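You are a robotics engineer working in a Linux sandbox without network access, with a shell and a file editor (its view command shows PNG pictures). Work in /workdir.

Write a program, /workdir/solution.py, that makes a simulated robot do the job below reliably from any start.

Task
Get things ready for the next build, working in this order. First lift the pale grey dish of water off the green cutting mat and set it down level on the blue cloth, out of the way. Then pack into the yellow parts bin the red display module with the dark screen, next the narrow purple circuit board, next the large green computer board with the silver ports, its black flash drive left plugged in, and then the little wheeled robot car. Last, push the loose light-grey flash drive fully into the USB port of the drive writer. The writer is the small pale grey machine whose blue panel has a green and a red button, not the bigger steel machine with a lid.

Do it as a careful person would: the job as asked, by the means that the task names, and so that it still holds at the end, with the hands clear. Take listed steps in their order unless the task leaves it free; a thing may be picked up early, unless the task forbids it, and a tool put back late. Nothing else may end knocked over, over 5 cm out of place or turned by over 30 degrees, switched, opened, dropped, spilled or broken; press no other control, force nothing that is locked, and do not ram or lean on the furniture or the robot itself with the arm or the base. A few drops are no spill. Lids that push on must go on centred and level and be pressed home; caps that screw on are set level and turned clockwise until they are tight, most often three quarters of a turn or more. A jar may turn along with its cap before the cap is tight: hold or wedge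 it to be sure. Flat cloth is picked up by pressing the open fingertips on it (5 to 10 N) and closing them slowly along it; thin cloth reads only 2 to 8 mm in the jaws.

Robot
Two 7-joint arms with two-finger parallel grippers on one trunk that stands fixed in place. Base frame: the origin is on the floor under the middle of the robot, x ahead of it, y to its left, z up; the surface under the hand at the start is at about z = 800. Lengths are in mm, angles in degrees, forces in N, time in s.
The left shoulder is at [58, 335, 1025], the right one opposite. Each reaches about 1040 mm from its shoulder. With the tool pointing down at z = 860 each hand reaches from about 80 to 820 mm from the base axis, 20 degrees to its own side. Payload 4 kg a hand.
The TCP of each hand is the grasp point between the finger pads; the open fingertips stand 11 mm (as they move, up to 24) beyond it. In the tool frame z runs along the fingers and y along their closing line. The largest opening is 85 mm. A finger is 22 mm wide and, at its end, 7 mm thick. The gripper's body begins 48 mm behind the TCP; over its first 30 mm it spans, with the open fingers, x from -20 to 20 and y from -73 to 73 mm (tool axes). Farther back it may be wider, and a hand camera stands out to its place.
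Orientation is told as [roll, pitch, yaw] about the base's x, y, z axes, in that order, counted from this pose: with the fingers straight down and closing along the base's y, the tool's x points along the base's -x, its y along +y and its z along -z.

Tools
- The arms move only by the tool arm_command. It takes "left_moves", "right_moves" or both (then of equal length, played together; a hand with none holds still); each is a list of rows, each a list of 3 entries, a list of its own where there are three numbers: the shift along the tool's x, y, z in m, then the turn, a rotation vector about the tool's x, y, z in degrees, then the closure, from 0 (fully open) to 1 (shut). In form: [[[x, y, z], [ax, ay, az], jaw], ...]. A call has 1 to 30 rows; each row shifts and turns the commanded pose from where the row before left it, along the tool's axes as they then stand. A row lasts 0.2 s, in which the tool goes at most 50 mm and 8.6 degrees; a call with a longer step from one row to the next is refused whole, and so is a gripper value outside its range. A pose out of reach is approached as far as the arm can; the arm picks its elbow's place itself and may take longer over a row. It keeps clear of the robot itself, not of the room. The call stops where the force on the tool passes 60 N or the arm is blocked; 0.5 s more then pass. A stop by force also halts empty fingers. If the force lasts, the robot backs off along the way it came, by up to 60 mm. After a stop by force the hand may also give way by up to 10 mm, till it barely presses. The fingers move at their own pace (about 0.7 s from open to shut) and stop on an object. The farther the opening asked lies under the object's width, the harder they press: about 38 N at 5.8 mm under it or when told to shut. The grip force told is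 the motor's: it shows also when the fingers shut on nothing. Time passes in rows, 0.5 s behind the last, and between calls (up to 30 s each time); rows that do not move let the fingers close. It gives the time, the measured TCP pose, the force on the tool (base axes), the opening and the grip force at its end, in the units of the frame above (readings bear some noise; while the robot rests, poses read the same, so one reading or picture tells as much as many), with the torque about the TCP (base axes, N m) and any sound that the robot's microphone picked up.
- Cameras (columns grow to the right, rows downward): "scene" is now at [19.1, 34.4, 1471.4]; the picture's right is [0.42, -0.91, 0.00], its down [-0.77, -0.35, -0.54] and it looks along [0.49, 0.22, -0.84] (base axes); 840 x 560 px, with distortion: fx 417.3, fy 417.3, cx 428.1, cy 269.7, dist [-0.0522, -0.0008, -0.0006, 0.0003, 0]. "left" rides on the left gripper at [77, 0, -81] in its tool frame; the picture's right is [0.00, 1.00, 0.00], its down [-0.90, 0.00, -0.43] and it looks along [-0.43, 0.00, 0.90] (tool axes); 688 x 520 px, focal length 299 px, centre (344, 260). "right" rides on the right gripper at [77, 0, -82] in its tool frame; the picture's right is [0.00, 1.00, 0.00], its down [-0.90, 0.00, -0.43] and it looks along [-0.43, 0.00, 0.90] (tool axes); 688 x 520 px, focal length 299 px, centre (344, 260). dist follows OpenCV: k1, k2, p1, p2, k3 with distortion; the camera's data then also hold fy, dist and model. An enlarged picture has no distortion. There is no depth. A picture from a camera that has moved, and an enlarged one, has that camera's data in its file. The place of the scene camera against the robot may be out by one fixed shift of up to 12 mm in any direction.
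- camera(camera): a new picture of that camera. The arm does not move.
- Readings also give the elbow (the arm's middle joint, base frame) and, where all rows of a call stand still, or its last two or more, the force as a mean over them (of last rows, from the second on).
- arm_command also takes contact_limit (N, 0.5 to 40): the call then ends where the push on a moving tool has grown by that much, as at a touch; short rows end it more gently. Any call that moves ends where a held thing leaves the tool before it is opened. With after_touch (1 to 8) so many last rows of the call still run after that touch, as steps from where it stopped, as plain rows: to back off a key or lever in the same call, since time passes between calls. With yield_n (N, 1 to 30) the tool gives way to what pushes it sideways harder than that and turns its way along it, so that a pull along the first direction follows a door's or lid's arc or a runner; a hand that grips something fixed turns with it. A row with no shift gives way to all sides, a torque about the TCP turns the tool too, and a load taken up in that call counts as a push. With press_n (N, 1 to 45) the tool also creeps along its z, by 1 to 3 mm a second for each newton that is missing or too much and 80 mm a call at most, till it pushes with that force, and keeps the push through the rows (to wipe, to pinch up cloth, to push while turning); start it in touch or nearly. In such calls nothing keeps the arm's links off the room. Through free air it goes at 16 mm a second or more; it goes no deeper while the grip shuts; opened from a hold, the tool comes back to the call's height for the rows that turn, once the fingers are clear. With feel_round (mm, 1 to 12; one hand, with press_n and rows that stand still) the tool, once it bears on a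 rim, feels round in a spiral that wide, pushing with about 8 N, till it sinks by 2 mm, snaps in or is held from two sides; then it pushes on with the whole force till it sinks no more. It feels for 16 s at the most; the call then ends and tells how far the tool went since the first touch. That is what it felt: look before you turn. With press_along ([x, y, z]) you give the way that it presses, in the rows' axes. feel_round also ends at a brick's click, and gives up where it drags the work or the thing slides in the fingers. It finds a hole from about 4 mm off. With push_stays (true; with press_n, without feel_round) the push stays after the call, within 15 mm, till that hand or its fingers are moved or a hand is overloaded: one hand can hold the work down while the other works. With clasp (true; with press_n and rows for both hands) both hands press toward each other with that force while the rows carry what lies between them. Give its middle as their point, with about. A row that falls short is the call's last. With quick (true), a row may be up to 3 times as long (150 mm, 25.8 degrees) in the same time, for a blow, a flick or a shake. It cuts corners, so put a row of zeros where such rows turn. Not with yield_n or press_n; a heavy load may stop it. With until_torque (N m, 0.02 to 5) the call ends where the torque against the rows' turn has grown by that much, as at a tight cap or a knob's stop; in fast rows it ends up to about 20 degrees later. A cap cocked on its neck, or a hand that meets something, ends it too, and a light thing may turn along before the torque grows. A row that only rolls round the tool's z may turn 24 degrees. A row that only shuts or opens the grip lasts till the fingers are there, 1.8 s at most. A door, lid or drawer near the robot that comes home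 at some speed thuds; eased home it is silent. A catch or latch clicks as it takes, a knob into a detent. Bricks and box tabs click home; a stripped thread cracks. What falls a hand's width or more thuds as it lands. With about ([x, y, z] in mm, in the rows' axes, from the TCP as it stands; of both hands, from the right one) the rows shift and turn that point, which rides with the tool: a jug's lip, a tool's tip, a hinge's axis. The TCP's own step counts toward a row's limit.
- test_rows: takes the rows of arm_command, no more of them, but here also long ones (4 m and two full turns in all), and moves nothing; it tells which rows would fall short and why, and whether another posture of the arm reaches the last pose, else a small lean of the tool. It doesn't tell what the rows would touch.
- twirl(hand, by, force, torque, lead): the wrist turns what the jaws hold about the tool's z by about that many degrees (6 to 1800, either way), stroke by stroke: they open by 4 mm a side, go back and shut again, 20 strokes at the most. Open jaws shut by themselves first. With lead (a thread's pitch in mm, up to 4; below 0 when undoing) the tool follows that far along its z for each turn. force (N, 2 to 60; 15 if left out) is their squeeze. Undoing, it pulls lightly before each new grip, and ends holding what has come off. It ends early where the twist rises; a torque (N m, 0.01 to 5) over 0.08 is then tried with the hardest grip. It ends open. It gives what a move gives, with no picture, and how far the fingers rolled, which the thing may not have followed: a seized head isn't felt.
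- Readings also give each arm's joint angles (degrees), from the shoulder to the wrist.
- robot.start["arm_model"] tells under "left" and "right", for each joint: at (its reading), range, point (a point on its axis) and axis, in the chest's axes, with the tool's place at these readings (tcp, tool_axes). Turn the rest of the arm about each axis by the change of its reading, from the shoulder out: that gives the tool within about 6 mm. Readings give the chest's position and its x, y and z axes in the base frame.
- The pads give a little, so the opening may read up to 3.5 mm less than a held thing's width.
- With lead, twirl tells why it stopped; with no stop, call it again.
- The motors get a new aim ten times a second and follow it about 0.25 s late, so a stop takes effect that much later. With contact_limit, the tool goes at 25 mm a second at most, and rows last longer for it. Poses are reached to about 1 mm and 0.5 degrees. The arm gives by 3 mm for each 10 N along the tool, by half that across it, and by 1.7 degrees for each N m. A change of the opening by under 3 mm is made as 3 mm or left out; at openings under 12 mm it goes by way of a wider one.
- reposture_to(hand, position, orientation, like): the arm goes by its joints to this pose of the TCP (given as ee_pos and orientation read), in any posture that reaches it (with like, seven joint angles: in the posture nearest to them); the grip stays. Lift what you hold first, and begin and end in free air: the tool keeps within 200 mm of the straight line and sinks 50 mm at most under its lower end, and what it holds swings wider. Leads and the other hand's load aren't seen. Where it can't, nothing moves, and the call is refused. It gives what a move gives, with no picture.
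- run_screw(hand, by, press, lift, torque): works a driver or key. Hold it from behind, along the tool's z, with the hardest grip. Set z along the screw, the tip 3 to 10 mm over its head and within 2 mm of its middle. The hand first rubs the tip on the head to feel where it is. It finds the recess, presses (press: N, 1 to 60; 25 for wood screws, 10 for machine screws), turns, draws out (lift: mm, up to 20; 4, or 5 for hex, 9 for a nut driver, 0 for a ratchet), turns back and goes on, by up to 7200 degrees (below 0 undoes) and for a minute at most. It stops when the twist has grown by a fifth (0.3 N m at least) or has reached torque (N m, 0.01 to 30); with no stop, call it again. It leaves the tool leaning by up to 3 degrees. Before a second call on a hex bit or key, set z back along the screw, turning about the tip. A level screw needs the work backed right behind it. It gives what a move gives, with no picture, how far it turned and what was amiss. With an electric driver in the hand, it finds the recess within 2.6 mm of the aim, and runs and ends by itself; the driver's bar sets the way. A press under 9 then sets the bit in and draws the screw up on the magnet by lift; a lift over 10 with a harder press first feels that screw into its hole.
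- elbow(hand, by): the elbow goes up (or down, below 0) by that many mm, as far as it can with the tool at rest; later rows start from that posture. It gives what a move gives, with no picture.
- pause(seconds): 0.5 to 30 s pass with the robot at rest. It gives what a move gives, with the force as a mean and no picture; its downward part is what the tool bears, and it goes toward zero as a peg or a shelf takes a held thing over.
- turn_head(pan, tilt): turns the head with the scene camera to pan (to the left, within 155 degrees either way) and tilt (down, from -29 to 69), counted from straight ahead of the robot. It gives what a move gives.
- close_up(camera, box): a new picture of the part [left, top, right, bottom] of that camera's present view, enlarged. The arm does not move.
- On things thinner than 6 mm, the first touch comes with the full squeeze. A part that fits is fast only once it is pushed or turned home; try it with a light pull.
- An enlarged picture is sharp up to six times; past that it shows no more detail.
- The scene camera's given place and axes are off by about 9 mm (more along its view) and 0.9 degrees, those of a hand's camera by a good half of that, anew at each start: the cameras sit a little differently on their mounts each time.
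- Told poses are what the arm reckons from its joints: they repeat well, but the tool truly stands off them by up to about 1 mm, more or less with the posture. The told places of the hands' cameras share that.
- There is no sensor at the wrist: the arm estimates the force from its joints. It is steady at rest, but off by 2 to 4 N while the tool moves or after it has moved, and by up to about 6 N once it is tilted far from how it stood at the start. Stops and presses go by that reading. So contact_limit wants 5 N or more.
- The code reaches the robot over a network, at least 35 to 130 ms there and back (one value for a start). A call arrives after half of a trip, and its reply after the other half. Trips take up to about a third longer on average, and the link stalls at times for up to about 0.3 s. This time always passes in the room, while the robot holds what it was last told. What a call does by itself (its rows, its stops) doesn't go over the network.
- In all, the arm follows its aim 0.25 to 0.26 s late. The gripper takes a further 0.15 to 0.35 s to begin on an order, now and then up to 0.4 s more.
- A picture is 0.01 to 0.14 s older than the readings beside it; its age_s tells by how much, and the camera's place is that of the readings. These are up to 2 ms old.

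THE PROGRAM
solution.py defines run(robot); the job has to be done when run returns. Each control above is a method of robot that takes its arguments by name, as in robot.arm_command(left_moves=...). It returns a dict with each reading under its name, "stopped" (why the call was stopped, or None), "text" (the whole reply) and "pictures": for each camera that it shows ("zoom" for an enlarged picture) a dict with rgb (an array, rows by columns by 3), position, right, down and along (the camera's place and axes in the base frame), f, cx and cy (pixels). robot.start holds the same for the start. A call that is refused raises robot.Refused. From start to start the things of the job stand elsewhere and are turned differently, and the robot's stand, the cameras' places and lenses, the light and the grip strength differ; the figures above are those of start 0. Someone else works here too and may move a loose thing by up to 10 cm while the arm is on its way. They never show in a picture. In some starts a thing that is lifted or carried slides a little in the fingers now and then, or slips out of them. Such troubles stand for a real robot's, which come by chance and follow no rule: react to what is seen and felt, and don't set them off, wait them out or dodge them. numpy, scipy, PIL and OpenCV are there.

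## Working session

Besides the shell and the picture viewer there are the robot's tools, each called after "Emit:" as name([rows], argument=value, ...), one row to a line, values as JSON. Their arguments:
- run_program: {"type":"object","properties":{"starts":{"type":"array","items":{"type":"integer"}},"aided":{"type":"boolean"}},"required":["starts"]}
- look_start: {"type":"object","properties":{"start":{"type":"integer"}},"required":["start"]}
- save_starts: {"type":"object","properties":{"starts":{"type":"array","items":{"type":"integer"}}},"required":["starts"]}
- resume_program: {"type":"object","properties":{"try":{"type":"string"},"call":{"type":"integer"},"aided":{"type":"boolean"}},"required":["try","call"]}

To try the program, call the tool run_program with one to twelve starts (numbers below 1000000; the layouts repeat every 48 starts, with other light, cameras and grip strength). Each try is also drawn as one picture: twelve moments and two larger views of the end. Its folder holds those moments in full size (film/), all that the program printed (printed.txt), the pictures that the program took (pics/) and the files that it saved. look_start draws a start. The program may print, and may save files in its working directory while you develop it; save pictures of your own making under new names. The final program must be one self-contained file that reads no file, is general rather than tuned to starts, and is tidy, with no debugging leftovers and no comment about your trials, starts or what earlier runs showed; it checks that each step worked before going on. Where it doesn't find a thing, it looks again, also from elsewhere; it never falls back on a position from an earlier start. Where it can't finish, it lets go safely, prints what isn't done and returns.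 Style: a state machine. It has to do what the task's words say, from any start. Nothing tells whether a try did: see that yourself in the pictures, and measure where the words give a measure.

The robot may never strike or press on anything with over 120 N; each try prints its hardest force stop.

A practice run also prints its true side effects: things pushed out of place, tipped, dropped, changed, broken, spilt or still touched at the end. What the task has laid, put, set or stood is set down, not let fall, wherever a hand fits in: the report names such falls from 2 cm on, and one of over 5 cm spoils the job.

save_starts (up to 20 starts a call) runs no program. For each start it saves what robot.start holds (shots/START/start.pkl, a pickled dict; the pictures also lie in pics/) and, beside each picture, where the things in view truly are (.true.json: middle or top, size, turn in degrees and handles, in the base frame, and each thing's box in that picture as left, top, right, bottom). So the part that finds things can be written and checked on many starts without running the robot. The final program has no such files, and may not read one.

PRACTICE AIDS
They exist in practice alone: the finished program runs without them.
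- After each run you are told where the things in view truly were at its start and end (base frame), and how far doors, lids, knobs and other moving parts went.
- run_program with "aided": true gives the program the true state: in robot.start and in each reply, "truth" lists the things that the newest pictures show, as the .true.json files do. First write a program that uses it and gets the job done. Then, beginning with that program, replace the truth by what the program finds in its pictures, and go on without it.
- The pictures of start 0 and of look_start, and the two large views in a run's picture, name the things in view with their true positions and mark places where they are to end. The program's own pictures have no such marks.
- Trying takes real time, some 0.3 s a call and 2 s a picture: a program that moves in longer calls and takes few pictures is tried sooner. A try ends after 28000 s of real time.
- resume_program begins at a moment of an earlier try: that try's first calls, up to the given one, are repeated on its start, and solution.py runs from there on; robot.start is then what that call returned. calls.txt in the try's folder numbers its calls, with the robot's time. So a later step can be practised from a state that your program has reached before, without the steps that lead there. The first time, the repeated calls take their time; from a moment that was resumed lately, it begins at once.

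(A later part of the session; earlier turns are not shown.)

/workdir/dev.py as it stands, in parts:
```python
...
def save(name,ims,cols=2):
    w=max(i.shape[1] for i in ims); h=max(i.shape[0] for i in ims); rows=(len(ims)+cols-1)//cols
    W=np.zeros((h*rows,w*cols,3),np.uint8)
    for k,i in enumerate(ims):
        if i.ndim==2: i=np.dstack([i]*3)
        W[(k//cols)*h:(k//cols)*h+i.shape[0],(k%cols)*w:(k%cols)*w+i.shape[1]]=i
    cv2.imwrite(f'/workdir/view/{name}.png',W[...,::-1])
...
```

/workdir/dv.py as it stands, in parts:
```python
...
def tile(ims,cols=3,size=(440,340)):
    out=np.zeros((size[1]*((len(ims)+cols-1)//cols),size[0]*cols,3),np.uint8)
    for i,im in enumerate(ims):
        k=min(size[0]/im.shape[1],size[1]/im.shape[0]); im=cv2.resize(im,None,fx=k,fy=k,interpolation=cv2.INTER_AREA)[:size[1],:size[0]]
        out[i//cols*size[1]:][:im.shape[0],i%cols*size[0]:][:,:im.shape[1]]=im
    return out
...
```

```bash
cd /workdir; sed -n 331,660p src/h_job.py
```

```text
    def plan(self):
        """Choose hand and grip, if possible not at a place where the fingers have failed before."""
        place = self.thing.settled
        options = self.planner.picks(self.thing, place)
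        if not options:
            self.forget()
            raise Trouble(f"no hand can get at the {self.thing.name}")
        _, self.hand, self.hold = min(options, key=lambda option: sum(
            distance(place @ option[2].pose, fumble) < 8 for fumble in self.fumbles))
        self.planner.other(self.hand).pilot.park()
        if self.hand.pilot.wound_up:
            self.hand.pilot.unwind()
        self.hand.arm.set_width(self.hold.opening)
        return self.approach

    def approach(self):
        """Hover over the thing and measure it from there, until the hand stands right above the grip."""
        thing, hand, planner = self.thing, self.hand, self.planner
        hand.pilot.go(shifted(thing.settled @ self.hold.pose, Hand.HOVER * UP))
        view = hand.look(thing.surroundings(thing.pose, 30))
        if not self.scout.pinpoint(thing, view):
            if any(distance(thing.pose, mirage) < 15 for mirage in self.mirages):
                self.scout.decoys += thing.blocks(thing.pose)
            self.mirages.append(thing.pose)
            raise Trouble(f"the {thing.name} is no longer where it was")
        place, planned = thing.settled, self.hold.pose
        if not points_down(place @ planned):
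            return self.plan
        for other in planner.neighbours(thing, place):
            self.scout.refit(other, view, 10, 6)
        kin = [hold for hold in thing.grips if angle(hold.pose, planned) < 1 and distance(hold.pose, planned) < 7]
        self.hold = max(kin, key=lambda hold: min(planner.finger_room(thing, place, hold), 4) - 0.05 * distance(hold.pose, planned))
        hover = shifted(place @ self.hold.pose, Hand.HOVER * UP)
        return self.grasp if distance(hover, hand.arm.pose) < 6 and angle(hover, hand.arm.pose) < 4 else self.approach

    def grasp(self):
        """Go down and shut the fingers; for the thin drive, the fingertips first feel for what it lies on."""
        thing, hand = self.thing, self.hand
        target = thing.settled @ self.hold.pose
        hand.arm.line(shifted(target, 40 * UP), step=10)
        if thing is self.things.drive:
            short = hand.creep(shifted(target, -8 * UP), slow=16) - 10
            hand.retreat(1.5 * UP)
        else:
            short = hand.creep(target)
        if short > 3.5 or not hand.close_on(self.hold):
            self.fumbles.append(target)
            raise Trouble(f"the fingers did not get round the {thing.name}")
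        hand.take_hold(thing, self.hold)
        hand.refuge = shifted(hand.arm.pose, Hand.HOVER * UP)
        hand.retreat(Hand.HOVER * UP, step=8)
        self.delivered = False
        return self.dispatch

    def check_hold(self):
        """A hand's own camera cannot tell how the small drive sits; that is left to the other hand's."""
        if self.thing is self.things.drive:
            self.hand.feel_hold()
        else:
            self.hand.check_hold()

    def dispatch(self):
        """With the thing in hand: on to its goal, to the other hand, or to a place where it can be taken anew."""
        thing, hand, planner = self.thing, self.hand, self.planner
        self.check_hold()
        if planner.best_spot(hand, hand.grip, planner.spots(thing, hand.grip)):
            return self.aim if thing is self.things.drive else self.deliver
        if thing is self.things.drive and (onward := planner.onward_grip(hand, hand.grip)):
            self.hold = onward[1]
            return self.hand_over
        return self.relay

    def set_down(self, choose, check=lambda: None):
        """Carry the thing over the best spot that `choose` names, measure again, lower it to a touch and let go."""
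        thing, hand = self.thing, self.hand
        arm, gently = hand.arm, thing is self.things.dish
        for attempt in range(5):
            found = self.planner.best_spot(hand, hand.grip, choose())
            if found is None:
                raise Trouble(f"the {thing.name} cannot be set down as it is held")
            spot = found[1]
            target = spot.pose @ hand.grip.pose
            above = shifted(target, spot.height * UP)
            if attempt and distance(above, arm.pose) < 6 and angle(above, arm.pose) < 2:
                break
            hand.pilot.go(above, *((12, 2) if gently else (30, 6)))
            self.check_hold()
            check()
        pile, beyond = 26 if thing is self.things.car else 8, 0 if gently else 8
        self.delivered = True
        arm.line(shifted(above, -10 * UP), step=10)
        short = hand.creep(shifted(target, -beyond * UP), slow=pile + 12) - beyond
        hand.feel_hold()
        if short > pile + 6:
            raise Trouble(f"the {thing.name} met something on its way down")
        hand.let_go()
        hand.retreat((spot.height - max(short, 0)) * UP)

    def deliver(self):
        thing, hand = self.thing, self.hand
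        goal = thing.goal

        def check():
            self.scout.check_goal(goal)
            if goal is self.things.bin:
                view = hand.look_past_load(goal.surroundings(goal.pose))
                goal.pose = levelled(goal.shape.fit([view], goal.pose, (5, 0.5, 0.1, 0.1, 0.1, 0.5), goal.pose).pose)

        self.set_down(lambda: self.planner.spots(thing, hand.grip), check)
        return self.verify

    def relay(self):
        """Lay the thing on a bare part of the bench, turned so that it can be taken on from there."""
        thing, hand, planner = self.thing, self.hand, self.planner
        for frame in self.scout.free_places(thing):
            for rest, yaw in itertools.product(thing.rests, (0, 45, -45, 90, -90, 135, -135, 180)):
                place = frame @ upright(0, 0, 0, heading(thing.pose) + yaw) @ rest
                lowest = outline(hand_blocks(hand.grip.width, place @ hand.grip.pose), 20)[:, 2].min()
                spots = [Spot(shifted(place, max(BENCH - lowest, 1.5) * UP), np.inf, Hand.HOVER)]
                if (lowest > BENCH - 10 and planner.best_spot(hand, hand.grip, spots)
                        and any(merit > NOWHERE / 2 for merit, _, _ in planner.picks(thing, place))):
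                    self.set_down(lambda: spots)
                    thing.pose, self.delivered = place, False
                    return self.plan
        raise Trouble(f"there is no place to lay down the {thing.name}")

    def arrived(self, thing):
        x, y, z = np.abs(apply(inverse(thing.goal.pose), thing.pose[:3, 3]))
        if thing.goal is self.things.bin:
            return x < 70 and y < 113 and z < 80
        return thing.goal is self.things.cloth and max(x, y) < 45 and slant(thing.pose) < 5

    def verify(self):
        thing, hand = self.thing, self.hand
        hand.arm.set_width(85)
        thing.pose = levelled(thing.pose)
        view = hand.look(thing.surroundings(thing.pose, 30))
        if not (self.scout.refit(thing, view, play=LYING, share=0.5) and self.arrived(thing)):
            raise Trouble(f"the {thing.name} is not made out where it was set down")
        return self.watch if thing is self.things.dish else self.advance

    def watch(self):
        """The dish must stand still on the cloth; one that creeps is lifted and set down anew."""
        dish, hand = self.thing, self.hand
        dish.pose = levelled(dish.pose)
        places = []
        for _ in range(3):
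            self.link.call("pause", seconds=3)
            places.append(dish.shape.fit([hand.look(dish.surroundings(dish.pose, 30))], dish.pose, SLIDING, dish.pose).pose)
        dish.pose = places[-1]
        log('   watch', *[' '.join('%.2f' % v for v in (*p[:3, 3], heading(p))) for p in places], sep=' | ') #dev
        if self.troubles < 3 and any(distance(p, places[0]) > 0.5 or angle(p, places[0]) > 0.5 for p in places):
            self.troubles += 1
            return self.plan
        return self.advance

    def advance(self):
        self.errands.pop(0)
        self.begin_errand()
        return self.plan if self.errands else self.finish

    # ------------------------------------------------------------ the flash drive

    def hand_over(self):
        drive, giver, taken, planner = self.thing, self.hand, self.hold, self.planner
        taker = planner.other(giver)
        taker.pilot.park()
        taker.arm.set_width(taken.opening)
        meeting = planner.meeting(giver, giver.grip, taken)
        giver.pilot.go(meeting @ giver.grip.pose, 30, 6)
        view = taker.look_at_load(giver)
        giver.feel_hold()
        if view and giver.check_hold_in(view):
            if planner.room_between(giver.grip, taken) < 0 or angle(giver.load_pose, meeting) > 15:
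                taker.pilot.park()
                return self.dispatch
        target = giver.load_pose @ taken.pose
        taker.pilot.go(nudged(target, (0, 0, -70, 0, 0, 0)))
        taker.arm.line(nudged(target, (0, 0, -25, 0, 0, 0)), step=10)
        if taker.creep(target) > 3.5 or not taker.close_on(taken):
            taker.retreat(-85 * target[:3, 2])
            raise Trouble("the other hand got no hold of the flash drive")
        taker.take_hold(drive, taken)
        taker.refuge = pose(meeting[:3, 3], tool_axes(180))
        self.hand = taker
        giver.let_go()
        giver.retreat(-85 * giver.arm.pose[:3, 2])
        giver.pilot.park()
        return self.dispatch

    @property
    def port(self):
        return self.things.writer.pose @ PORT_ON_WRITER

    def seat(self):
        """The tool's pose with the held drive fully in the port."""
        found = self.planner.best_spot(self.hand, self.hand.grip, self.planner.seats(self.port, self.hand.grip))
        if found is None:
            raise Trouble("the port cannot be reached with the drive as it is held")
        return found[1].pose @ self.hand.grip.pose

    def aim(self):
        """Bring the drive near the port and measure the port with the same hand's camera."""
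        hand, writer = self.hand, self.things.writer
        port, target = self.port, self.seat()
        ahead = unit(target[:3, 2] * [1, 1, 0])
        perches = [shifted(target, up * UP - back * ahead) for back, up in ((70, 45), (75, 65), (95, 80), (120, 100))]
        hand.pilot.go(next((perch for perch in perches if hand.pilot.comfort(perch, 12)), perches[-1]), 30, 6)
        hand.feel_hold()
        if not self.scout.refit(writer, hand.look_past_load(writer.surroundings(writer.pose, 60)), 110, 30, share=0.85):
            raise Trouble("the drive writer is no longer where it was")
        if distance(port, self.port) > 12:
            return self.dispatch
        view = hand.look_past_load(apply(self.port, 2 * PORT.points))
        found = PORT.find(view, self.port, 4, turns=3, play=(99, 99, 0.7, 0.1, 0.1, 1))
        if found.rating < PORT_SURE:
            raise Trouble("the port is not made out")
        writer.pose = found.pose @ inverse(PORT_ON_WRITER)
        return self.align

    def align(self):
        """Hold the drive over the port, where the other hand's camera sees both in one picture."""
        hand, port = self.hand, self.port
        hand.pilot.go(shifted(self.seat(), 30 * UP), 12, 2)
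        expected = hand.load_pose
        view = self.planner.other(hand).look_at_load(hand, apply(port, PORT.points))
        hand.feel_hold()
        if view:
            found = PORT.find(view, port, 5, turns=3, play=(99, 99, 0.1, 0.1, 0.1, 0.5))
            if found.rating > 0.8 * PORT_SURE:
                view.pose = shifted(view.pose, port[:3, 3] - found.pose[:3, 3])
            if not (hand.check_hold_in(view) and found.rating > 0.8 * PORT_SURE) and self.troubles < 2:
                raise Trouble("the drive and the port are not both made out")
        return self.insert if distance(expected, hand.load_pose) < 3 and angle(expected, hand.load_pose) < 4 else self.align

    def insert(self):
        """Lower the plug into the slot, feeling for it if need be, and press ever harder until it snaps home."""
        hand, target = self.hand, self.seat()
        arm, down = hand.arm, (-self.port[:3, 2] @ target[:3, :3]).tolist()
        self.link.sounds.clear()

        def snapped():
            return any("snap" in sound for sound in self.link.sounds)

        def entered():
            return -6 < arm.pose[2, 3] - target[2, 3] < 8.5

        arm.line(shifted(target, 18 * UP), step=5)
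        hand.creep(shifted(target, 4 * UP), slow=14)
        if not entered():
            arm.follow([], rest=4, press_n=12, press_along=down, feel_round=5)
        for force in (16, 22, 28, 34):
            if entered() and hand.loaded and not snapped():
                arm.follow([], rest=8, press_n=force, press_along=down)
        if not snapped():
            hand.retreat(30 * UP)
            raise Trouble("the flash drive did not snap into the port")
        self.delivered = True
        hand.let_go()
        self.planner.other(hand).pilot.park()
        hand.retreat(35 * UP - 25 * target[:3, 2])
        hand.retreat(-50 * target[:3, 2])
        return self.confirm

    def confirm(self):
        """The drive must be seen standing where it snapped in."""
        drive, hand, writer = self.thing, self.hand, self.things.writer
        hand.arm.set_width(85)
        view = hand.look(drive.surroundings(drive.pose, 15))
        view.screens += writer.blocks(writer.pose)
        frame = square_to(drive.pose[:3, 3], view.pose[:3, 3] - drive.pose[:3, 3])
        if not drive.accept(drive.shape.find(view, frame, 8, 8, inverse(frame) @ drive.pose, (4, 4, 4, 3, 3, 3), drive.pose), 0.6):
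            raise Trouble("the flash drive is not made out in the port")
        return self.advance

    # ------------------------------------------------------------ when a step has failed, and the end

    def recover(self):
        """Back off, then find anew everything that the present errand depends on."""
        for hand in sorted(self.hands, key=lambda hand: hand.loaded):
            hand.withdraw()
        if not self.prepared:
            return self.survey
        if not self.errands:
            return self.finish
        self.scout.mark_goal(self.thing.goal)
        return self.dispatch if self.hand and self.hand.held else self.seek

    def seek(self):
        thing = self.thing
        if not self.scout.locate(thing):
            if not self.delivered:
                self.forget()
                raise Trouble(f"the {thing.name} is not to be seen")
            print(f"the {thing.name} was left at the {thing.goal.name} and is seen nowhere else")
            return self.advance
        if self.arrived(thing):
            return self.advance
        for other in self.planner.neighbours(thing, thing.pose):
            self.scout.search(other, self.scout.overview, other.pose[:3, 3], 110)
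        return self.plan

    def finish(self):
        for hand in self.hands:
            hand.pilot.park()
        print("all done")

    def give_up(self):
        """Tell what is left to do, set down what is held and take the hands away."""
        for thing in self.errands:
            print(f"not done: the {thing.name} is not at the {thing.goal.name}")
        for hand in sorted(self.hands, key=lambda hand: hand.loaded):
            hand.withdraw()
            if hand.held:
                hand.creep(shifted(hand.arm.pose, (BENCH - hand.arm.pose[2, 3]) * UP), slow=60)
                hand.let_go()
                hand.withdraw()


def run(robot):
    Job(robot).run()
```

```bash
cd /workdir; cat src/d_sight.py src/e_shapes.py; cat src/z_dev.py; cat lg; cat dv.py
```

```text
# ---------------------------------------------------------------- finding known shapes in pictures

# How far a fit may shift a thing along x, y, z and turn it about them.
SLIDING = (99, 99, 0.2, 0.1, 0.1, 99)
STANDING = (99, 99, 3, 1, 1, 99)
LYING = (99, 99, 8, 5, 5, 99)

Fit = collections.namedtuple("Fit", "pose rating delta normal")


def most_likely(fits):
    return max(fits, key=lambda fit: fit.rating)


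class Face:
    """A level, rounded rectangle of one colour, as the top of a part that stands on the thing."""

    def __init__(self, xs, ys, z, colour, radius=0.0, corners=None, edges=True):
        self.z, self.colour, self.edges = z, colour, edges
        if corners is None:
            arc = np.radians(np.linspace(0, 90, 6 if radius else 1))
            pivots = [(xs[1] - radius, ys[1] - radius), (xs[0] + radius, ys[1] - radius),
                      (xs[0] + radius, ys[0] + radius), (xs[1] - radius, ys[0] + radius)]
            corners = [(x + radius * np.cos(a), y + radius * np.sin(a))
                       for k, (x, y) in enumerate(pivots) for a in arc + k * np.pi / 2]
        self.corners = np.array(corners, float)

    def border(self, spacing):
        """Evenly spaced points round the face, and the border's direction at each."""
        loop = np.vstack([self.corners, self.corners[:1]])
        run = np.r_[0, np.cumsum(np.linalg.norm(np.diff(loop, axis=0), axis=1))]
        count = max(8, int(run[-1] / spacing))
        marks = (np.arange(count) + 0.5) * run[-1] / count
        behind, points, ahead = (np.column_stack([np.interp(marks + d, run, loop[:, 0]),
                                                  np.interp(marks + d, run, loop[:, 1]), np.full(count, self.z)])
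                                 for d in (-0.05, 0, 0.05))
        return points, unit(ahead - behind)


def disc(x, y, radius, z, colour):
    return Face((x - radius, x + radius), (y - radius, y + radius), z, colour, radius)


def sample(image, pixels):
    pixels = np.ascontiguousarray(pixels, np.float32).reshape(len(pixels), -1, 2)
    return cv2.remap(image, pixels[..., 0], pixels[..., 1], cv2.INTER_LINEAR, borderMode=cv2.BORDER_REPLICATE)


def tones(rgb):
    """Colour values on a scale on which an edge counts alike in light and in shade."""
    return 40 * np.log(np.asarray(rgb, np.float32) + 30)


def colour_gaps(found, expected):
    """By how much colours differ in tint, and in brightness."""
    off = np.log(found + 12.0) - np.log(expected + 12.0)
    light = off.mean(axis=-1)
    return np.linalg.norm(off - light[..., None], axis=-1), light


def edge_field(image):
    """Edge directions as doubled-angle vectors, of length near one wherever there is a clear edge."""
    smooth = cv2.GaussianBlur(tones(image), (0, 0), 0.9)
    gx, gy = (cv2.Sobel(smooth, -1, *order, scale=1 / 8) for order in ((1, 0), (0, 1)))
    xx, yy, xy = (gx * gx).sum(axis=2), (gy * gy).sum(axis=2), (gx * gy).sum(axis=2)
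    return np.dstack([xx - yy, 2 * xy]) / (xx + yy + 9)[..., None]


class Shape:
    """How a thing looks from above: faces in its own frame, whose origin is the middle of its underside."""

    least_shown = 0.2

    def __init__(self, faces, grain, slope=0.0, lines=()):
        self.grain, self.slope = grain, slope
        self.radius = max(np.linalg.norm(face.corners, axis=1).max() for face in faces)
        size = int(4 * self.radius) + 9
        self.owner = np.full((size, size), -1, np.int32)
        for k, face in enumerate(faces):
            cv2.fillPoly(self.owner, [np.round(16 * (2 * face.corners + size // 2)).astype(np.int32)], k, shift=4)
        self.tops = np.array([face.z for face in faces] + [-99.0])
        borders = [face.border(1.5 * grain) for face in faces if face.edges]
        for start, end in np.array(lines, float).reshape(-1, 2, 3):
            points = np.linspace(start, end, int(np.linalg.norm(end - start) / grain / 1.5) + 2)
            borders.append((points, np.tile(unit(end - start), (len(points), 1))))
        self.points, self.tangents = (self.tilted(np.vstack(part)) for part in zip(*borders))
        ticks = np.arange(-self.radius, self.radius, 2.3 * grain)
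        grid = np.array(list(itertools.product(ticks, ticks)))
        owners = self.owner_at(grid)
        inside = np.array([k >= 0 and faces[k].colour is not None for k in owners])
        self.spots = self.tilted(np.column_stack([grid, self.tops[owners]])[inside])
        self.colours = np.array([faces[k].colour for k in owners[inside]], float)
        self.weights = np.bincount(owners[inside])[owners[inside]] ** -0.6

    def tilted(self, points):
        return points + self.slope * points[:, :1] * UP

    def owner_at(self, points):
        size = len(self.owner)
        cells = np.clip(np.round(2 * points[..., :2] + size // 2).astype(int), 0, size - 1)
        return self.owner[cells[..., 1], cells[..., 0]]

    def exposed(self, points, eye):
        """Which points no higher part of the thing hides from an eye in the thing's frame."""
        way = points[:, None] + unit(eye - points)[:, None] * np.geomspace(2, 120, 14)[:, None]
        return np.all(self.tops[self.owner_at(way)] + self.slope * way[..., 0] < way[..., 2] + 0.3, axis=1)

    def shown(self, points, view, place):
        return self.exposed(points, apply(inverse(place), view.pose[:3, 3])) & view.shows(apply(place, points))

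    def likeness(self, view, place):
        """From 0 to 1, how well the colours in the picture suit the thing at this pose."""
        seen = self.shown(self.spots, view, place)
        if seen.sum() < 0.5 * self.least_shown * len(seen):
            return 0.0
        found = sample(view.rgb, view.project(apply(place, self.spots[seen])))[:, 0]
        tint, light = colour_gaps(found, self.colours[seen])
        light -= np.clip(np.median(light), -0.6, 0.5)
        return np.average(np.exp(-(tint / 0.3) ** 2 - (light / 0.7) ** 2), weights=self.weights[seen])

    def stencil(self, place, eye, level, size):
        """The thing's edges as an eye sees them against a level plane, for matching with an edge field."""
        seen = self.exposed(self.points, apply(inverse(place), eye))
        ends = apply(place, [self.points[seen], self.points[seen] + 0.1 * self.tangents[seen]])
        ends = ends + (level - ends[..., 2:]) * (eye - ends) / (eye[2] - ends[..., 2:])
        along = unit(ends[1] - ends[0])
        cells = np.clip(np.round(ends[0] / self.grain).astype(int) + size, 0, 2 * size)
        stencil = np.zeros((2 * size + 1, 2 * size + 1, 2), np.float32)
        np.add.at(stencil, (cells[:, 1], cells[:, 0]),
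                  np.column_stack([along[:, 1] ** 2 - along[:, 0] ** 2, -2 * along[:, 0] * along[:, 1]]))
        return stencil / int(seen.sum())

    def guesses(self, view, frame, half, turns, rest, count=40):
        """Poses on the plane of a frame at which the picture's edges run like the thing's, the likeliest first."""
        margin, level = self.radius + 20 * self.grain, np.median(apply(rest, self.points)[:, 2])
        half = self.grain * np.ceil((np.broadcast_to(half, 2) + margin) / self.grain)
        flat, inside = view.flatten(frame @ pose((0, 0, level)), half, 1 / self.grain)
        field = edge_field(flat) * cv2.erode(inside.astype(np.uint8), np.ones((5, 5), np.uint8))[..., None]
        size, eye = int(margin / self.grain) - 1, apply(inverse(frame), view.pose[:3, 3])
        step = np.degrees(1.8 * self.grain / self.radius)
        best, best_yaw = -1.0, 0.0
        for yaw in np.linspace(-turns, turns, int(2 * turns / step) + 2):
            score = cv2.matchTemplate(field, self.stencil(upright(0, 0, 0, yaw) @ rest, eye, level, size), cv2.TM_CCORR)
            best, best_yaw = np.maximum(score, best), np.where(score > best, yaw, best_yaw)
        rows, columns = np.nonzero(best == cv2.dilate(best, np.ones((5, 5), np.uint8)))
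        found = []
        for k in np.argsort(-best[rows, columns])[:count]:
            x, y = (np.array([columns[k], rows[k]]) + size) * self.grain - half
            for flip in (0, 180) if turns == 180 else (0,):
                place = frame @ upright(x, y, 0, best_yaw[rows[k], columns[k]] + flip) @ rest
                found.append((best[rows[k], columns[k]] * self.likeness(view, place), place))
        return [place for _, place in sorted(found, key=lambda pair: -pair[0])]

    def edges_near(self, view, place, reach):
        """For the thing's visible border points: the nearest clear edge across each, in pixels."""
        seen = self.shown(self.points, view, place)
        points = apply(place, self.points[seen])
        pixels = view.project(points)
        along = unit(view.project(points + 0.1 * self.tangents[seen] @ place[:3, :3].T) - pixels)
        across = along[:, ::-1] * [1, -1]
        scale = view.focal[0] / distance(view.pose, place)
        reach = max(1.5, reach * scale)
        offsets = np.linspace(-reach, reach, 25)
        width = max(0.7, 0.12 * self.grain * scale, reach / 8)
        profiles = [sum(sample(view.tones, (pixels + side * along)[:, None] + (offsets + d)[:, None] * across[:, None])
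                        for side in np.array([-0.5, 0, 0.5]) * self.grain * scale) / 3 for d in (width, -width)]
        strength = np.linalg.norm(profiles[0] - profiles[1], axis=2)
        peaks = (strength[:, 1:-1] >= strength[:, :-2]) & (strength[:, 1:-1] > strength[:, 2:])
        pick = 1 + np.argmax(peaks * strength[:, 1:-1] * np.exp(-(offsets[1:-1] / reach) ** 2), axis=1)
        before, top, after = (strength[np.arange(len(pick)), pick + d] for d in (-1, 0, 1))
        offset = offsets[pick] + (reach / 24) * np.clip((after - before) / (2 * top - before - after + 1e-6), -1, 1)
        weight = peaks.any(axis=1) * top ** 2 / (top ** 2 + 25)
        return self.points[seen], pixels + offset[:, None] * across, across / scale, weight, offset / scale

    def fit(self, views, place, play, pivot, delta=np.zeros(6)):
        """The pose nearby that suits the edges best; `play` is how far it may shift and turn in the pivot's axes."""
        mount, firmness = inverse(pivot) @ place, np.diag(1 / np.square(play))
        for reach in self.grain * np.array([2.5, 1.5, 1.0, 0.7]):
            found = [(view, *self.edges_near(view, nudged(pivot, delta) @ mount, reach)) for view in views
                     if self.shown(self.points, view, nudged(pivot, delta) @ mount).sum() > 8]
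            for _ in range(3):
                normal, pull = firmness, firmness @ delta
                places = [nudged(pivot, delta + d) @ mount for d in np.vstack([np.zeros(6), 0.01 * np.eye(6)])]
                for view, points, pixels, across, weight, _ in found:
                    misses = np.array([((view.project(apply(p, points)) - pixels) * across).sum(axis=1) for p in places])
                    slopes = (misses[1:] - misses[0]) / 0.01
                    pulls = slopes * weight / (1 + (misses[0] / (0.35 * reach)) ** 2) / self.grain ** 2
                    normal, pull = normal + pulls @ slopes.T, pull + pulls @ misses[0]
                delta = delta - np.linalg.solve(normal, pull)
        place = nudged(pivot, delta) @ mount
        return Fit(place, self.rating(views[0], place), delta, normal)

    def polish(self, views, place, play, pivot):
        """Fit, and fit again from both sides along the directions that the pictures pin down least."""
        best = self.fit(views, place, play, pivot)
        for _ in range(4):
            strengths, ways = np.linalg.eigh(best.normal)
            hops = [side * way * min(12 / np.sqrt(strength), 8) for strength, way in zip(strengths[:3], ways.T)
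                    for side in (1, -1)]
            other = most_likely(self.fit(views, place, play, pivot, best.delta + hop) for hop in hops)
            if other.rating < best.rating + 0.015:
                break
            best = other
        return best

    def rating(self, view, place):
        """From 0 to 1, how well the colours, and the edges of either direction, bear the pose out."""
        if self.shown(self.points, view, place).sum() < self.least_shown * len(self.points):
            return 0.0
        _, _, across, weight, offset = self.edges_near(view, place, 1.5 * self.grain)
        blur = np.hypot(0.5 * self.grain, 0.7 * distance(view.pose, place) / view.focal[0])
        across, met = unit(across), weight * np.exp(-(offset / blur) ** 2)
        found, expected = (np.linalg.det((across.T * share) @ across) for share in (met, 1.0))
        return np.sqrt(max(found, 0) / (expected + 5) * self.likeness(view, place))

    def find(self, view, frame, half, turns=180, rest=np.eye(4), play=STANDING, pivot=None):
        """The best fit within `half` of the frame's origin, for the thing lying on the frame's plane as `rest` says."""
        starts = [(place, play, place @ inverse(rest) if pivot is None else pivot)
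                  for place in [frame @ rest, *self.guesses(view, frame, half, turns, rest)[:4]]]
        start = max(starts, key=lambda start: self.fit([view], *start).rating)
        return (self.fit if play is SLIDING else self.polish)([view], *start)


class Slab(Shape):
    """A flat thing with two like faces, which may be seen from any side; `rims` are the faces whose sides show."""

    least_shown = 0.1

    def __init__(self, rims, faces, grain, thickness, lines):
        super().__init__(rims + faces, grain)
        self.middle = thickness / 2
        mirror = pose((0, 0, thickness), np.diag([1.0, 1.0, -1.0]))
        across = [np.linspace((x, y, mirror[2, 3] - z), (x, y, z), 5) for x, y, z in lines]
        self.points = np.vstack([self.points, apply(mirror, self.points), *across])
        self.tangents = np.vstack([self.tangents, self.tangents, np.tile(UP, (5 * len(lines), 1))])
        self.spots = np.vstack([self.spots, apply(mirror, self.spots)])
        self.colours, self.weights = np.vstack([self.colours] * 2), np.tile(self.weights, 2)
        for face in rims:
            points = face.border(2 * grain)[0] * [1, 1, 0] + self.middle * UP
            self.spots = np.vstack([self.spots, points])
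            self.colours = np.vstack([self.colours, np.tile(face.colour, (len(points), 1))])
            self.weights = np.r_[self.weights, np.full(len(points), len(points) ** -0.6)]

    def exposed(self, points, eye):
        way = points[:, None] + unit(eye - points)[:, None] * np.geomspace(1.2, 50, 14)[:, None]
        return np.all(np.abs(way[..., 2] - self.middle) > self.tops[self.owner_at(way)] - self.middle - 0.3, axis=1)


# ---------------------------------------------------------------- how the things of the job look

SILVER, WHITE, BLACK = (165, 168, 165), (200, 208, 205), (50, 54, 54)

MAT = Shape([Face((-150, 150), (-225, 225), 3, (35, 80, 80), 8)], grain=4.0)

CLOTH = Shape([Face((-110, 110), (-109, 109), 2, (58, 80, 100))], grain=6.0)

DISH = Shape([Face((-42, 42), (-61.5, 61.5), 1, None, 13),
              Face((-42.7, 42.7), (-62.3, 62.3), 32, (165, 180, 190), 13),
              Face((-40.2, 40.2), (-59.8, 59.8), 31.9, (125, 138, 143), 10.5)], grain=1.5)

DISPLAY = Shape([Face((-43, 43), (-25, 25), 5.6, (170, 65, 80), 1),
                 Face((-36.3, 32.8), (-25, 25), 8.7, WHITE),
                 Face((-34.8, 26.2), (-22.5, 22.5), 8.7, (50, 66, 75)),
                 Face((26.2, 30), (-22.5, 22.5), 8.7, (62, 105, 200))], grain=1.0, slope=0.105)

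PURPLE_BOARD = Shape([Face(None, None, 10, (68, 70, 95), corners=[(-31.4, -14.2), (26.8, -14.2), (32.9, -8.5),
                                                                  (32.9, 8.5), (26.8, 14.2), (-31.4, 14.2)]),
                      Face((8, 22.8), (-8, 8), 12.2, SILVER, 2),
                      Face((-32.7, -25), (-9.6, -1.2), 13.1, SILVER),
                      Face((-31.3, -25.1), (1.5, 9.4), 14.6, WHITE),
                      Face((28.8, 31.3), (-3.2, 5.4), 11.2, (85, 115, 145)),
                      Face((-10.8, 0.8), (-6.8, 4.6), 10, None)], grain=0.8)

GREEN_BOARD = Shape([Face((-46.2, 40.6), (-28.4, 28.4), 2, (50, 90, 74), 3),
                     Face((-22.6, -8.2), (-2.9, 11.4), 6.6, SILVER),
                     Face((-4, 6), (-5.1, 12.9), 3, (71, 82, 85)),
                     Face((-20.2, -6.2), (-29.9, -20), 7.1, (120, 122, 115)),
                     Face((-38.6, -30.6), (-29.9, -22.1), 5.1, (120, 122, 115)),
                     Face((-39, 12.3), (22.7, 27.7), 6, BLACK, edges=False),
                     disc(-33.7, 15, 6.1, 5.1, SILVER),
                     Face((26.4, 43.8), (-24.5, -10.5), 17.5, SILVER),
                     Face((25.8, 43.5), (-6.1, 7.9), 17.8, SILVER),
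                     Face((22, 43.5), (10.6, 26.6), 16, SILVER),
                     Face((43.6, 77.3), (-7.6, 9.7), 16.8, (69, 75, 78), 5)], grain=1.0)

CAR = Shape([Face((-2.1, 51.5), (-28, 40), 19, (185, 205, 218), 2),
             Face((29, 48.8), (-8.1, 14.2), 29, (190, 75, 80)),
             *(Face((43, 52.5), ys, 28.5, (95, 140, 105)) for ys in ((-17.6, -8), (15.7, 25.2))),
             *(Face((-33.6, -21.5), ys, 21.6, WHITE) for ys in ((-50, -20.5), (21, 51))),
             *(Face((-46.5, -8.5), ys, 22, BLACK, edges=False) for ys in ((-62.5, -52.5), (52.5, 62.5))),
             *(disc(48.4, y, 4.4, 14.5, SILVER) for y in (-53.5, 54.7))], grain=1.3)

DRIVE_SIDE = [(11, 7), (9, 7.7), (4, 8.2), (-4, 8.5), (-12, 8.5), (-16, 7.9), (-18.5, 7), (-20.7, 5.3), (-22.3, 3), (-22.9, 1)]

DRIVE = Slab([Face(None, None, 5.6, (42, 42, 44), corners=DRIVE_SIDE + [(x, -y) for x, y in DRIVE_SIDE[::-1]]),
              Face((11, 23), (-6, 6), 5.75, (125, 120, 108))],
             [Face((-16.4, 11), (-7.35, 7.35), 5.7, (138, 135, 133), 2.2),
              Face((-14.9, 9.4), (-5.8, 5.8), 7, (138, 135, 133), 1.5, edges=False),
              disc(-19.4, 0, 2.7, 5.6, None)],
             grain=0.7, thickness=7, lines=[(x, s * y, 5.6) for x, y in ((23, 6), (11, 7)) for s in (1, -1)])

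PORT = Shape([Face((-10.1, 10.1), (-6.1, 6.1), 0, SILVER, 2.3), Face((-6.3, 6.3), (-2.5, 2.5), 0, (45, 47, 47))], grain=0.5)

WRITER = Shape([Face((-65, 65), (-74, 74), 3, None, 6),
                Face((-65, 65), (-74, 10), 29.5, SILVER, 6),
                Face((-61.1, 61.1), (-69.5, 2.9), 31, (59, 91, 130), 4),
                Face((-0.2, 16.2), (-36.3, -22.7), 35, (67, 149, 97), 3),
                Face((31.8, 48.4), (-36.3, -22.7), 35, (176, 78, 63), 3),
                Face((-45.3, -25.1), (-36.7, -24.5), 43, (140, 142, 140), 2.3),
                Face((-41.5, -28.9), (-33.1, -28.1), 43, (35, 37, 37)),
                Face((-64.5, 64.5), (4, 74), 78, WHITE)], grain=2.0)

BIN = Shape([Face((-72, 72), (-70, 114), 124, (140, 114, 40), edges=False)], grain=2.0, lines=[
    *([(x, -113, 125), (x, 113, 125)] for x in (-75, 75)),
    [(-70, 117.5, 125), (70, 117.5, 125)],
    [(-62, -117.3, 65), (62, -117.3, 65)],
    *([(s * 63, -117.5, 125), end] for s in (-1, 1) for end in ((s * 71, -117.5, 125), (s * 63, -117.3, 65)))])


# ======== dev logging ========
import pickle as _pk, time as _t, os as _os, json as _js
_LOG=open('log.txt','w'); _N=[0,0]; _T0=_t.time()
def log(*a,**k): print(*a,file=_LOG,flush=True,**k)
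_MV=open('moves.pkl','wb')
def _f(v): return ' '.join('%.1f'%x for x in np.ravel(v))
def _d6(T): return _f(np.r_[T[:3,3],turn_between(np.eye(4),T)])
_call=Link.call
def _logged(self,name,**a):
    _N[0]+=1
    before=dict(self.readings)
    try: r=_call(self,name,**a)
    except Trouble as e: log(_N[0],name,'REFUSED',e); raise
    if name in('arm_command','reposture_to','pause','elbow'):
        h='left' if 'left_moves' in a or a.get('hand')=='left' else 'right'; rows=a.get(h+'_moves',[])
        _pk.dump((_N[0],name,h,rows,*[{k:d[h+'_'+k] for k in ('ee_pos','orientation','joint angles')} for d in (before,r)],r['stopped']),_MV); _MV.flush()
        opts={k:v for k,v in a.items() if not k.endswith('moves') and name=='arm_command'}
        log(_N[0],'t%.0f'%r['time_s'],name[:3],h[0],len(rows),opts or '','P',_f(r[h+'_ee_pos']),'O',_f(r[h+'_orientation']),'F',_f(r[h+'_contact_force']),'w',r[h+'_gripper_width'],'Q',' '.join('%.0f'%x for x in r[h+'_joint angles']) if len(rows)>4 or not rows else '','STOP '+str(r['stopped'])[10:75] if r['stopped'] else '')
        extra=[l for l in r['text'].split('\n') if l and not l.startswith(('left_','right_','time_s','chest','head pan')) and 'joints allow' not in l]
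        extra=[l for l in extra if not l.startswith(('stopped in','stops so far'))]
        if extra: log('     >',' | '.join(extra)[:200])
    if r.get('truth'): _TR.update({t['name']+('' if t['name']!='flash drive' else str(len([1 for u in r['truth'][:i] if u['name']=='flash drive']))):t for i,t in enumerate(r['truth'])})
    return r
_TR={}
Link.call=_logged
_find=Shape.find
def _lfind(self,view,frame,half,turns=180,rest=np.eye(4),play=STANDING,pivot=None):
    t=_t.time(); fit=_find(self,view,frame,half,turns,rest,play,pivot); pl,r=fit[:2]; _N[1]+=1; k=dict(rest=rest,play=play,pivot=pivot)
    name=[n for n,v in globals().items() if v is self][0]
    log('   find#%d'%_N[1],name,'call',_N[0],'r %.2f'%r,_d6(pl),'| rel',_d6(inverse(frame@rest)@pl),'%.1fs'%(_t.time()-t))
    d={k_:v for k_,v in view.__dict__.items() if k_ not in('tones','screens','rgb')}; d['jpg']=cv2.imencode('.jpg',view.rgb,[1,95])[1]; d['scr']=[b.__dict__ for b in view.screens]
    _pk.dump((name,d,frame,half,turns,k,pl,r),open('f%03d.pkl'%_N[1],'wb'))
    return fit
Shape.find=_lfind
for _n in [n for n,v in vars(Job).items() if callable(v) and n in ('survey','calibrate','take_stock','dispatch','advance','plan','grasp','deliver','seek','verify','recover','fetch','hand_over','aim','insert','confirm','finish','give_up','rescue','relay','watch','approach','align')]:
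    def _wrap(f):
        @functools.wraps(f)
        def g(self,*a,**k):
            log('==',f.__name__,self.errands[0].name if self.errands else '','call',_N[0],'real %.0f'%(_t.time()-_T0))
            try: return f(self,*a,**k)
            except Trouble as e: log('!! TROUBLE',e); raise
            except Exception: import traceback; log('!! ERROR',traceback.format_exc()); raise
        return g
    setattr(Job,_n,_wrap(getattr(Job,_n)))
#!/bin/bash
# lg run 'from regex' [max lines] [skip]
awk -v a="$2" '$0~a{on=1} on{print}' runs/$1/log.txt | grep -v "stops so far" | sed -e "s/{'contact_limit': \([0-9.]*\)}/CL/; s/'press_along': \[[^]]*\]//; s/ call [0-9]* r / r /; s/ [0-9.]*s$//; s/  */ /g; s/STOP row \([0-9]*\) ([a-z]* hand): the force on the tool changed.*/TOUCH \1/; s/ real [0-9]*//; s/ arm / /" | if [ -z "$Q" ]; then sed 's/ Q [-0-9 ]*/ /'; else cat; fi | if [ -n "$R" ]; then sed 's/\.[0-9] / /g'; else cat; fi | cut -c1-${W:-130} | tail -n +$((${4:-0}+1)) | head -${3:-60}
import pickle,sys,time
for f in ['a_base','b_arm','c_space','d_sight','e_shapes','f_things']: exec(open(f'/workdir/src/{f}.py').read())
from dev import save
np.set_printoptions(suppress=True,precision=2,linewidth=170)
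def V(n):
    v=View.__new__(View); v.screens=[]; v.__dict__.update(pickle.load(open(n,'rb'))); return v
def grid(im,half,s,g=10,lab=20,gain=1):
    hx,hy=np.broadcast_to(half,2); im=(255*(im/255.)**(1/gain)).astype(np.uint8); ov=im.copy()
    for a in range(-int(hx//g)*g,int(hx)+1,g): k=int(round((a+hx)*s)); cv2.line(ov,(k,0),(k,im.shape[0]),(255,255,0) if a else (255,0,0),1)
    for a in range(-int(hy//g)*g,int(hy)+1,g): k=int(round((a+hy)*s)); cv2.line(ov,(0,k),(im.shape[1],k),(255,255,0) if a else (255,0,0),1)
    im=cv2.addWeighted(im,.75,ov,.25,0)
    for a in range(-int(hx//lab)*lab,int(hx)+1,lab): cv2.putText(im,str(a),(int((a+hx)*s)-8,10),0,.35,(0,255,255),1)
    for a in range(-int(hy//lab)*lab,int(hy)+1,lab): cv2.putText(im,str(a),(0,int((a+hy)*s)+4),0,.35,(0,255,255),1)
    return im
def d6(T): return np.r_[T[:3,3],turn_between(np.eye(4),T)]
import glob
def cals(d,c=(500,0)):
    out={}
    for h in ('left','right'):
        vs=[V(n) for n in sorted(glob.glob(f'{d}/cal_{h}_*.pkl'))]
        out[h]=calibrate(vs,upright(*c,805,0))[0]
    return out
def VC(n,c):
    v=V(n); v.pose=v.told@c; return v
def sweep(vs,fr,xy,half,zs):
    best=[]
    for z in zs:
        f=[cv2.cvtColor(v.flatten(fr@pose((*xy,z)),half,4)[0],cv2.COLOR_RGB2GRAY).astype(float) for v in vs]
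        f=[a-cv2.GaussianBlur(a,(0,0),5) for a in f]
        best.append(np.mean([np.corrcoef(a.ravel(),b.ravel())[0,1] for a,b in itertools.combinations(f,2)]))
    k=np.argmax(best); return round(float(zs[k]),1),round(float(best[k]),2)

import json
def overlay(v,sh,pl,crop=True,size=520):
    seen=sh.shown(sh.points,v,pl); px=v.project(apply(pl,sh.points)); im=v.rgb
    lo=np.maximum(px.min(0)-15,0).astype(int) if crop else np.zeros(2,int); hi=np.minimum(px.max(0)+15,im.shape[1::-1]).astype(int) if crop else np.array(im.shape[1::-1])
    if (hi-lo).min()<5: return np.zeros((50,50,3),np.uint8)
    k=size/(hi-lo).max(); im=cv2.resize(im[lo[1]:hi[1],lo[0]:hi[0]],None,fx=k,fy=k,interpolation=cv2.INTER_CUBIC)
    im=(255*(im/255.)**.75).astype(np.uint8)
    for p in ((px[seen]-lo+.5)*k-.5): cv2.circle(im,(int(p[0]*8),int(p[1]*8)),9,(255,0,255),-1,cv2.LINE_AA,3)
    return im
SH=dict(dish=(DISH,'water dish',803,0),disp=(DISPLAY,'display module',807,0),mcu=(PURPLE_BOARD,'microcontroller board',807,0),sbc=(GREEN_BOARD,'single-board computer',807,-90),
 car=(CAR,'robot car',803,0),drive=(DRIVE,None,800,0),writer=(WRITER,'flash drive writer',800,0),bin=(BIN,'parts bin',800,0))
def truths(d):
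    s=int(d.rstrip('/').split('start')[-1])%48; T={}
    for c in ['scene','left','right']:
        for t in json.load(open(f'/workdir/shots/{s}/pics/000_{c}.true.json'))['things']: T[t['name']]=t
    off=np.array(T['screen cloth']['centre'])-[377,348,801]; out={}
    for k,(sh,n,z,dy) in SH.items():
        if n is None: out[k]=upright(750+off[0],-229+off[1],z,20)
        elif n in T: out[k]=upright(*T[n]['centre'][:2],z,T[n]['yaw']+dy)
    return out

def F(run,k):
    """logged find number k of a run -> (shape, view, frame, half, turns, kwargs, pose, rating)"""
    name,d,frame,half,turns,kw,pl,r=pickle.load(open(f'/workdir/runs/{run}/f{k:03d}.pkl','rb'))
    v=View.__new__(View); d=dict(d); v.rgb=cv2.imdecode(d.pop('jpg'),1); v.screens=[]
    for b in d.pop('scr'):
        B=Block.__new__(Block); B.__dict__.update(b); v.screens.append(B)
    v.__dict__.update(d)
    return globals()[name],v,frame,half,turns,kw,pl,r
def tile(ims,cols=3,size=(440,340)):
    out=np.zeros((size[1]*((len(ims)+cols-1)//cols),size[0]*cols,3),np.uint8)
    for i,im in enumerate(ims):
        k=min(size[0]/im.shape[1],size[1]/im.shape[0]); im=cv2.resize(im,None,fx=k,fy=k,interpolation=cv2.INTER_AREA)[:size[1],:size[0]]
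        out[i//cols*size[1]:][:im.shape[0],i%cols*size[0]:][:,:im.shape[1]]=im
    return out
def show(run,ks,crop=False,cols=3,size=(440,340),name='f'):
    ims=[]
    for k in ks:
        sh,v,_,_,_,_,pl,r=F(run,k); im=np.ascontiguousarray(overlay(v,sh,pl,crop,max(size)))
        cv2.putText(im,f'{k} {r:.2f}',(4,16),0,.55,(0,255,255),2); ims.append(im)
    save(name,[tile(ims,cols,size)],1)
def pics(run,names,cols=3,size=(440,340),gain=.7):
    d=glob.glob(f"/workdir/runs/{run}*")[0]; ims=[]
    for n in names:
        im=np.ascontiguousarray((255*(V(f'{d}/{n}.pkl').rgb/255.)**gain).astype(np.uint8)); cv2.putText(im,n,(4,26),0,.9,(0,255,255),2); ims.append(im)
    save('f',[tile(ims,cols,size)],1)
```

```bash
cd /workdir; ls runs/018_start53 runs/018_start53/pics | head -40; ./lg 018_start53 '' 30
```

```text
runs/018_start53:
calls.txt
f001.pkl
f002.pkl
f003.pkl
f004.pkl
f005.pkl
f006.pkl
f007.pkl
f008.pkl
f009.pkl
f010.pkl
f011.pkl
f012.pkl
f013.pkl
f014.pkl
f015.pkl
f016.pkl
f017.pkl
f018.pkl
f019.pkl
f020.pkl
f021.pkl
f022.pkl
film
film.png
log.txt
moves.pkl
pics
printed.txt
solution.py

runs/018_start53/pics:
000_left.json
000_left.png
000_right.json
000_right.png
000_scene.json
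000_scene.png
006_scene.json
== survey dish of water call 0
1 t6 l 25 P 269.4 539.8 1090.2 O 0.1 -0.1 -179.8 F -0.2 -1.2 0.7 w 85.0 
2 t11 r 25 P 270.1 -539.8 1089.5 O -0.2 0.2 -179.9 F 1.0 -1.4 -1.1 w 85.0 
 find#1 MAT r 0.39 612.1 -4.7 810.3 0.4 -1.2 -1.0 | rel 52.1 -4.7 10.3 0.4 -1.2 -1.0
 find#2 BIN r 0.73 316.6 -195.9 807.9 0.6 -0.7 -6.9 | rel -243.4 -195.9 7.9 0.6 -0.7 -6.9
== calibrate dish of water call 4
6 t24 l 18 P 522.2 -1.0 1000.2 O -0.1 20.1 179.9 F -0.1 0.1 -0.6 w 85.0 
8 t26 l 6 P 491.3 109.6 1099.9 O 0.0 20.1 180.0 F 0.6 0.5 0.0 w 85.0 
10 t29 l 13 P 473.9 -38.1 951.5 O -19.3 3.4 99.3 F 0.3 0.5 0.8 w 85.0 
12 t31 l 6 P 465.1 36.2 1014.8 O -19.6 29.8 94.7 F 1.7 -0.5 -1.2 w 85.0 
14 t36 l 23 P 473.5 12.2 969.4 O 20.7 22.5 -95.5 F 0.4 0.4 0.7 w 85.0 
16 t38 l 5 P 427.4 73.6 1043.4 O 14.5 2.5 -99.7 F 0.7 -0.3 0.2 w 85.0 
18 t41 l 13 P 521.6 -1.4 932.3 O 0.0 8.0 -179.9 F 0.8 0.1 -1.0 w 85.0 
!! TROUBLE too few marks to calibrate the cameras
== recover dish of water call 19
20 t48 l 18 P 272.5 541.1 1090.0 O 0.0 0.0 179.9 F -0.1 -0.8 0.6 w 85.0 
== survey dish of water call 20
 find#3 MAT r 0.39 612.7 -1.9 808.7 0.5 -1.1 -0.9 | rel 52.7 -1.9 8.7 0.5 -1.1 -0.9
 find#4 BIN r 0.74 317.0 -193.9 805.5 0.5 -0.8 -7.0 | rel -243.0 -193.9 5.5 0.5 -0.8 -7.0
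== calibrate dish of water call 22
24 t60 l 18 P 522.0 0.8 999.4 O -0.1 19.9 179.8 F 0.6 -0.4 0.1 w 85.0 
26 t61 l 6 P 492.2 112.0 1100.4 O 0.2 20.2 -179.8 F 0.3 -0.2 0.1 w 85.0 
28 t65 l 13 P 473.6 -34.5 950.8 O -19.5 3.2 99.5 F 0.8 0.1 0.2 w 85.0 
30 t67 l 6 P 466.0 39.0 1014.7 O -19.3 29.8 94.5 F 0.1 -0.3 -0.5 w 85.0 
32 t72 l 24 P 475.5 15.0 969.2 O 20.6 22.2 -95.8 F -0.5 0.0 0.6 w 85.0 
34 t74 l 5 P 426.9 75.3 1043.3 O 14.8 2.8 -99.7 F 0.5 -1.1 0.5 w 85.0 
36 t77 l 13 P 523.2 2.6 931.8 O 0.1 8.1 -179.9 F -0.9 -0.1 0.2 w 85.0 
!! TROUBLE too few marks to calibrate the cameras
== recover dish of water call 37
38 t84 l 18 P 269.7 538.8 1093.0 O 0.0 -0.2 179.8 F 0.3 0.1 -0.2 w 85.0 
```

```bash
cd /workdir; ls runs/018_start53/pics | head -30 | tr '\n' ' '; cat dev.py | head -30; python - <<'E'
from dv import *
import glob
fs=sorted(glob.glob('runs/018_start53/pics/*.png'))
print(len(fs)); 
ims=[cv2.imread(f)[...,::-1] for f in fs[3:12]]
save('f',[tile(ims,3,(420,300))],1)
E
```

```text
000_left.json 000_left.png 000_right.json 000_right.png 000_scene.json 000_scene.png 006_scene.json 006_scene.png 007_zoom.json 007_zoom.png 010_left.json 010_left.png 013_left.json 013_left.png 015_left.json 015_left.png 018_left.json 018_left.png 021_left.json 021_left.png 023_left.json 023_left.png 025_left.json 025_left.png 029_scene.json 029_scene.png 030_zoom.json 030_zoom.png 033_left.json 033_left.png import sys; sys.path.insert(0,'/workdir/src')
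from xlib import *
def L(n): return pickle.load(open(n,'rb'))
def projm(P,pts):
    d=np.asarray(pts,float)-P['position']; z=d@P['along']; x=d@P['right']/z; y=d@P['down']/z
    if 'dist' in P:
        k1,k2,p1,p2,k3=P['dist']; r=x*x+y*y; f=1+k1*r+k2*r*r+k3*r**3
        x,y=x*f+2*p1*x*y+p2*(r+2*x*x),y*f+p1*(r+2*y*y)+2*p2*x*y
    return np.stack([P['cx']+P['f']*x,P['cy']+P.get('fy',P['f'])*y],-1)
def rect(P,o,ex,ey,xr,yr,s=4,grid=10,gain=1,lab=20):
    u=np.arange(xr[0],xr[1],1/s); v=np.arange(yr[0],yr[1],1/s)
    pts=np.asarray(o,float)+u[None,:,None]*np.asarray(ex,float)+v[:,None,None]*np.asarray(ey,float)
    m=projm(P,pts).astype(np.float32)
    im=cv2.remap(P['rgb'],m[...,0],m[...,1],cv2.INTER_LINEAR)
    im=(255*(im/255.)**(1/gain)).astype(np.uint8)
    if grid:
        ov=im.copy()
        for a in range(int(np.ceil(xr[0]/grid))*grid,int(xr[1]),grid):
            k=int((a-xr[0])*s); cv2.line(ov,(k,0),(k,im.shape[0]),(255,255,0) if a else (255,0,0),1)
        for a in range(int(np.ceil(yr[0]/grid))*grid,int(yr[1]),grid):
            k=int((a-yr[0])*s); cv2.line(ov,(0,k),(im.shape[1],k),(255,255,0) if a else (255,0,0),1)
        im=cv2.addWeighted(im,.75,ov,.25,0)
        for a in range(int(np.ceil(xr[0]/lab))*lab,int(xr[1]),lab): cv2.putText(im,str(a),(int((a-xr[0])*s)-8,10),0,.35,(0,255,255),1)
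        for a in range(int(np.ceil(yr[0]/lab))*lab,int(yr[1]),lab): cv2.putText(im,str(a),(0,int((a-yr[0])*s)+4),0,.35,(0,255,255),1)
    return im
def save(name,ims,cols=2):
    w=max(i.shape[1] for i in ims); h=max(i.shape[0] for i in ims); rows=(len(ims)+cols-1)//cols
    W=np.zeros((h*rows,w*cols,3),np.uint8)
    for k,i in enumerate(ims):
        if i.ndim==2: i=np.dstack([i]*3)
102
```

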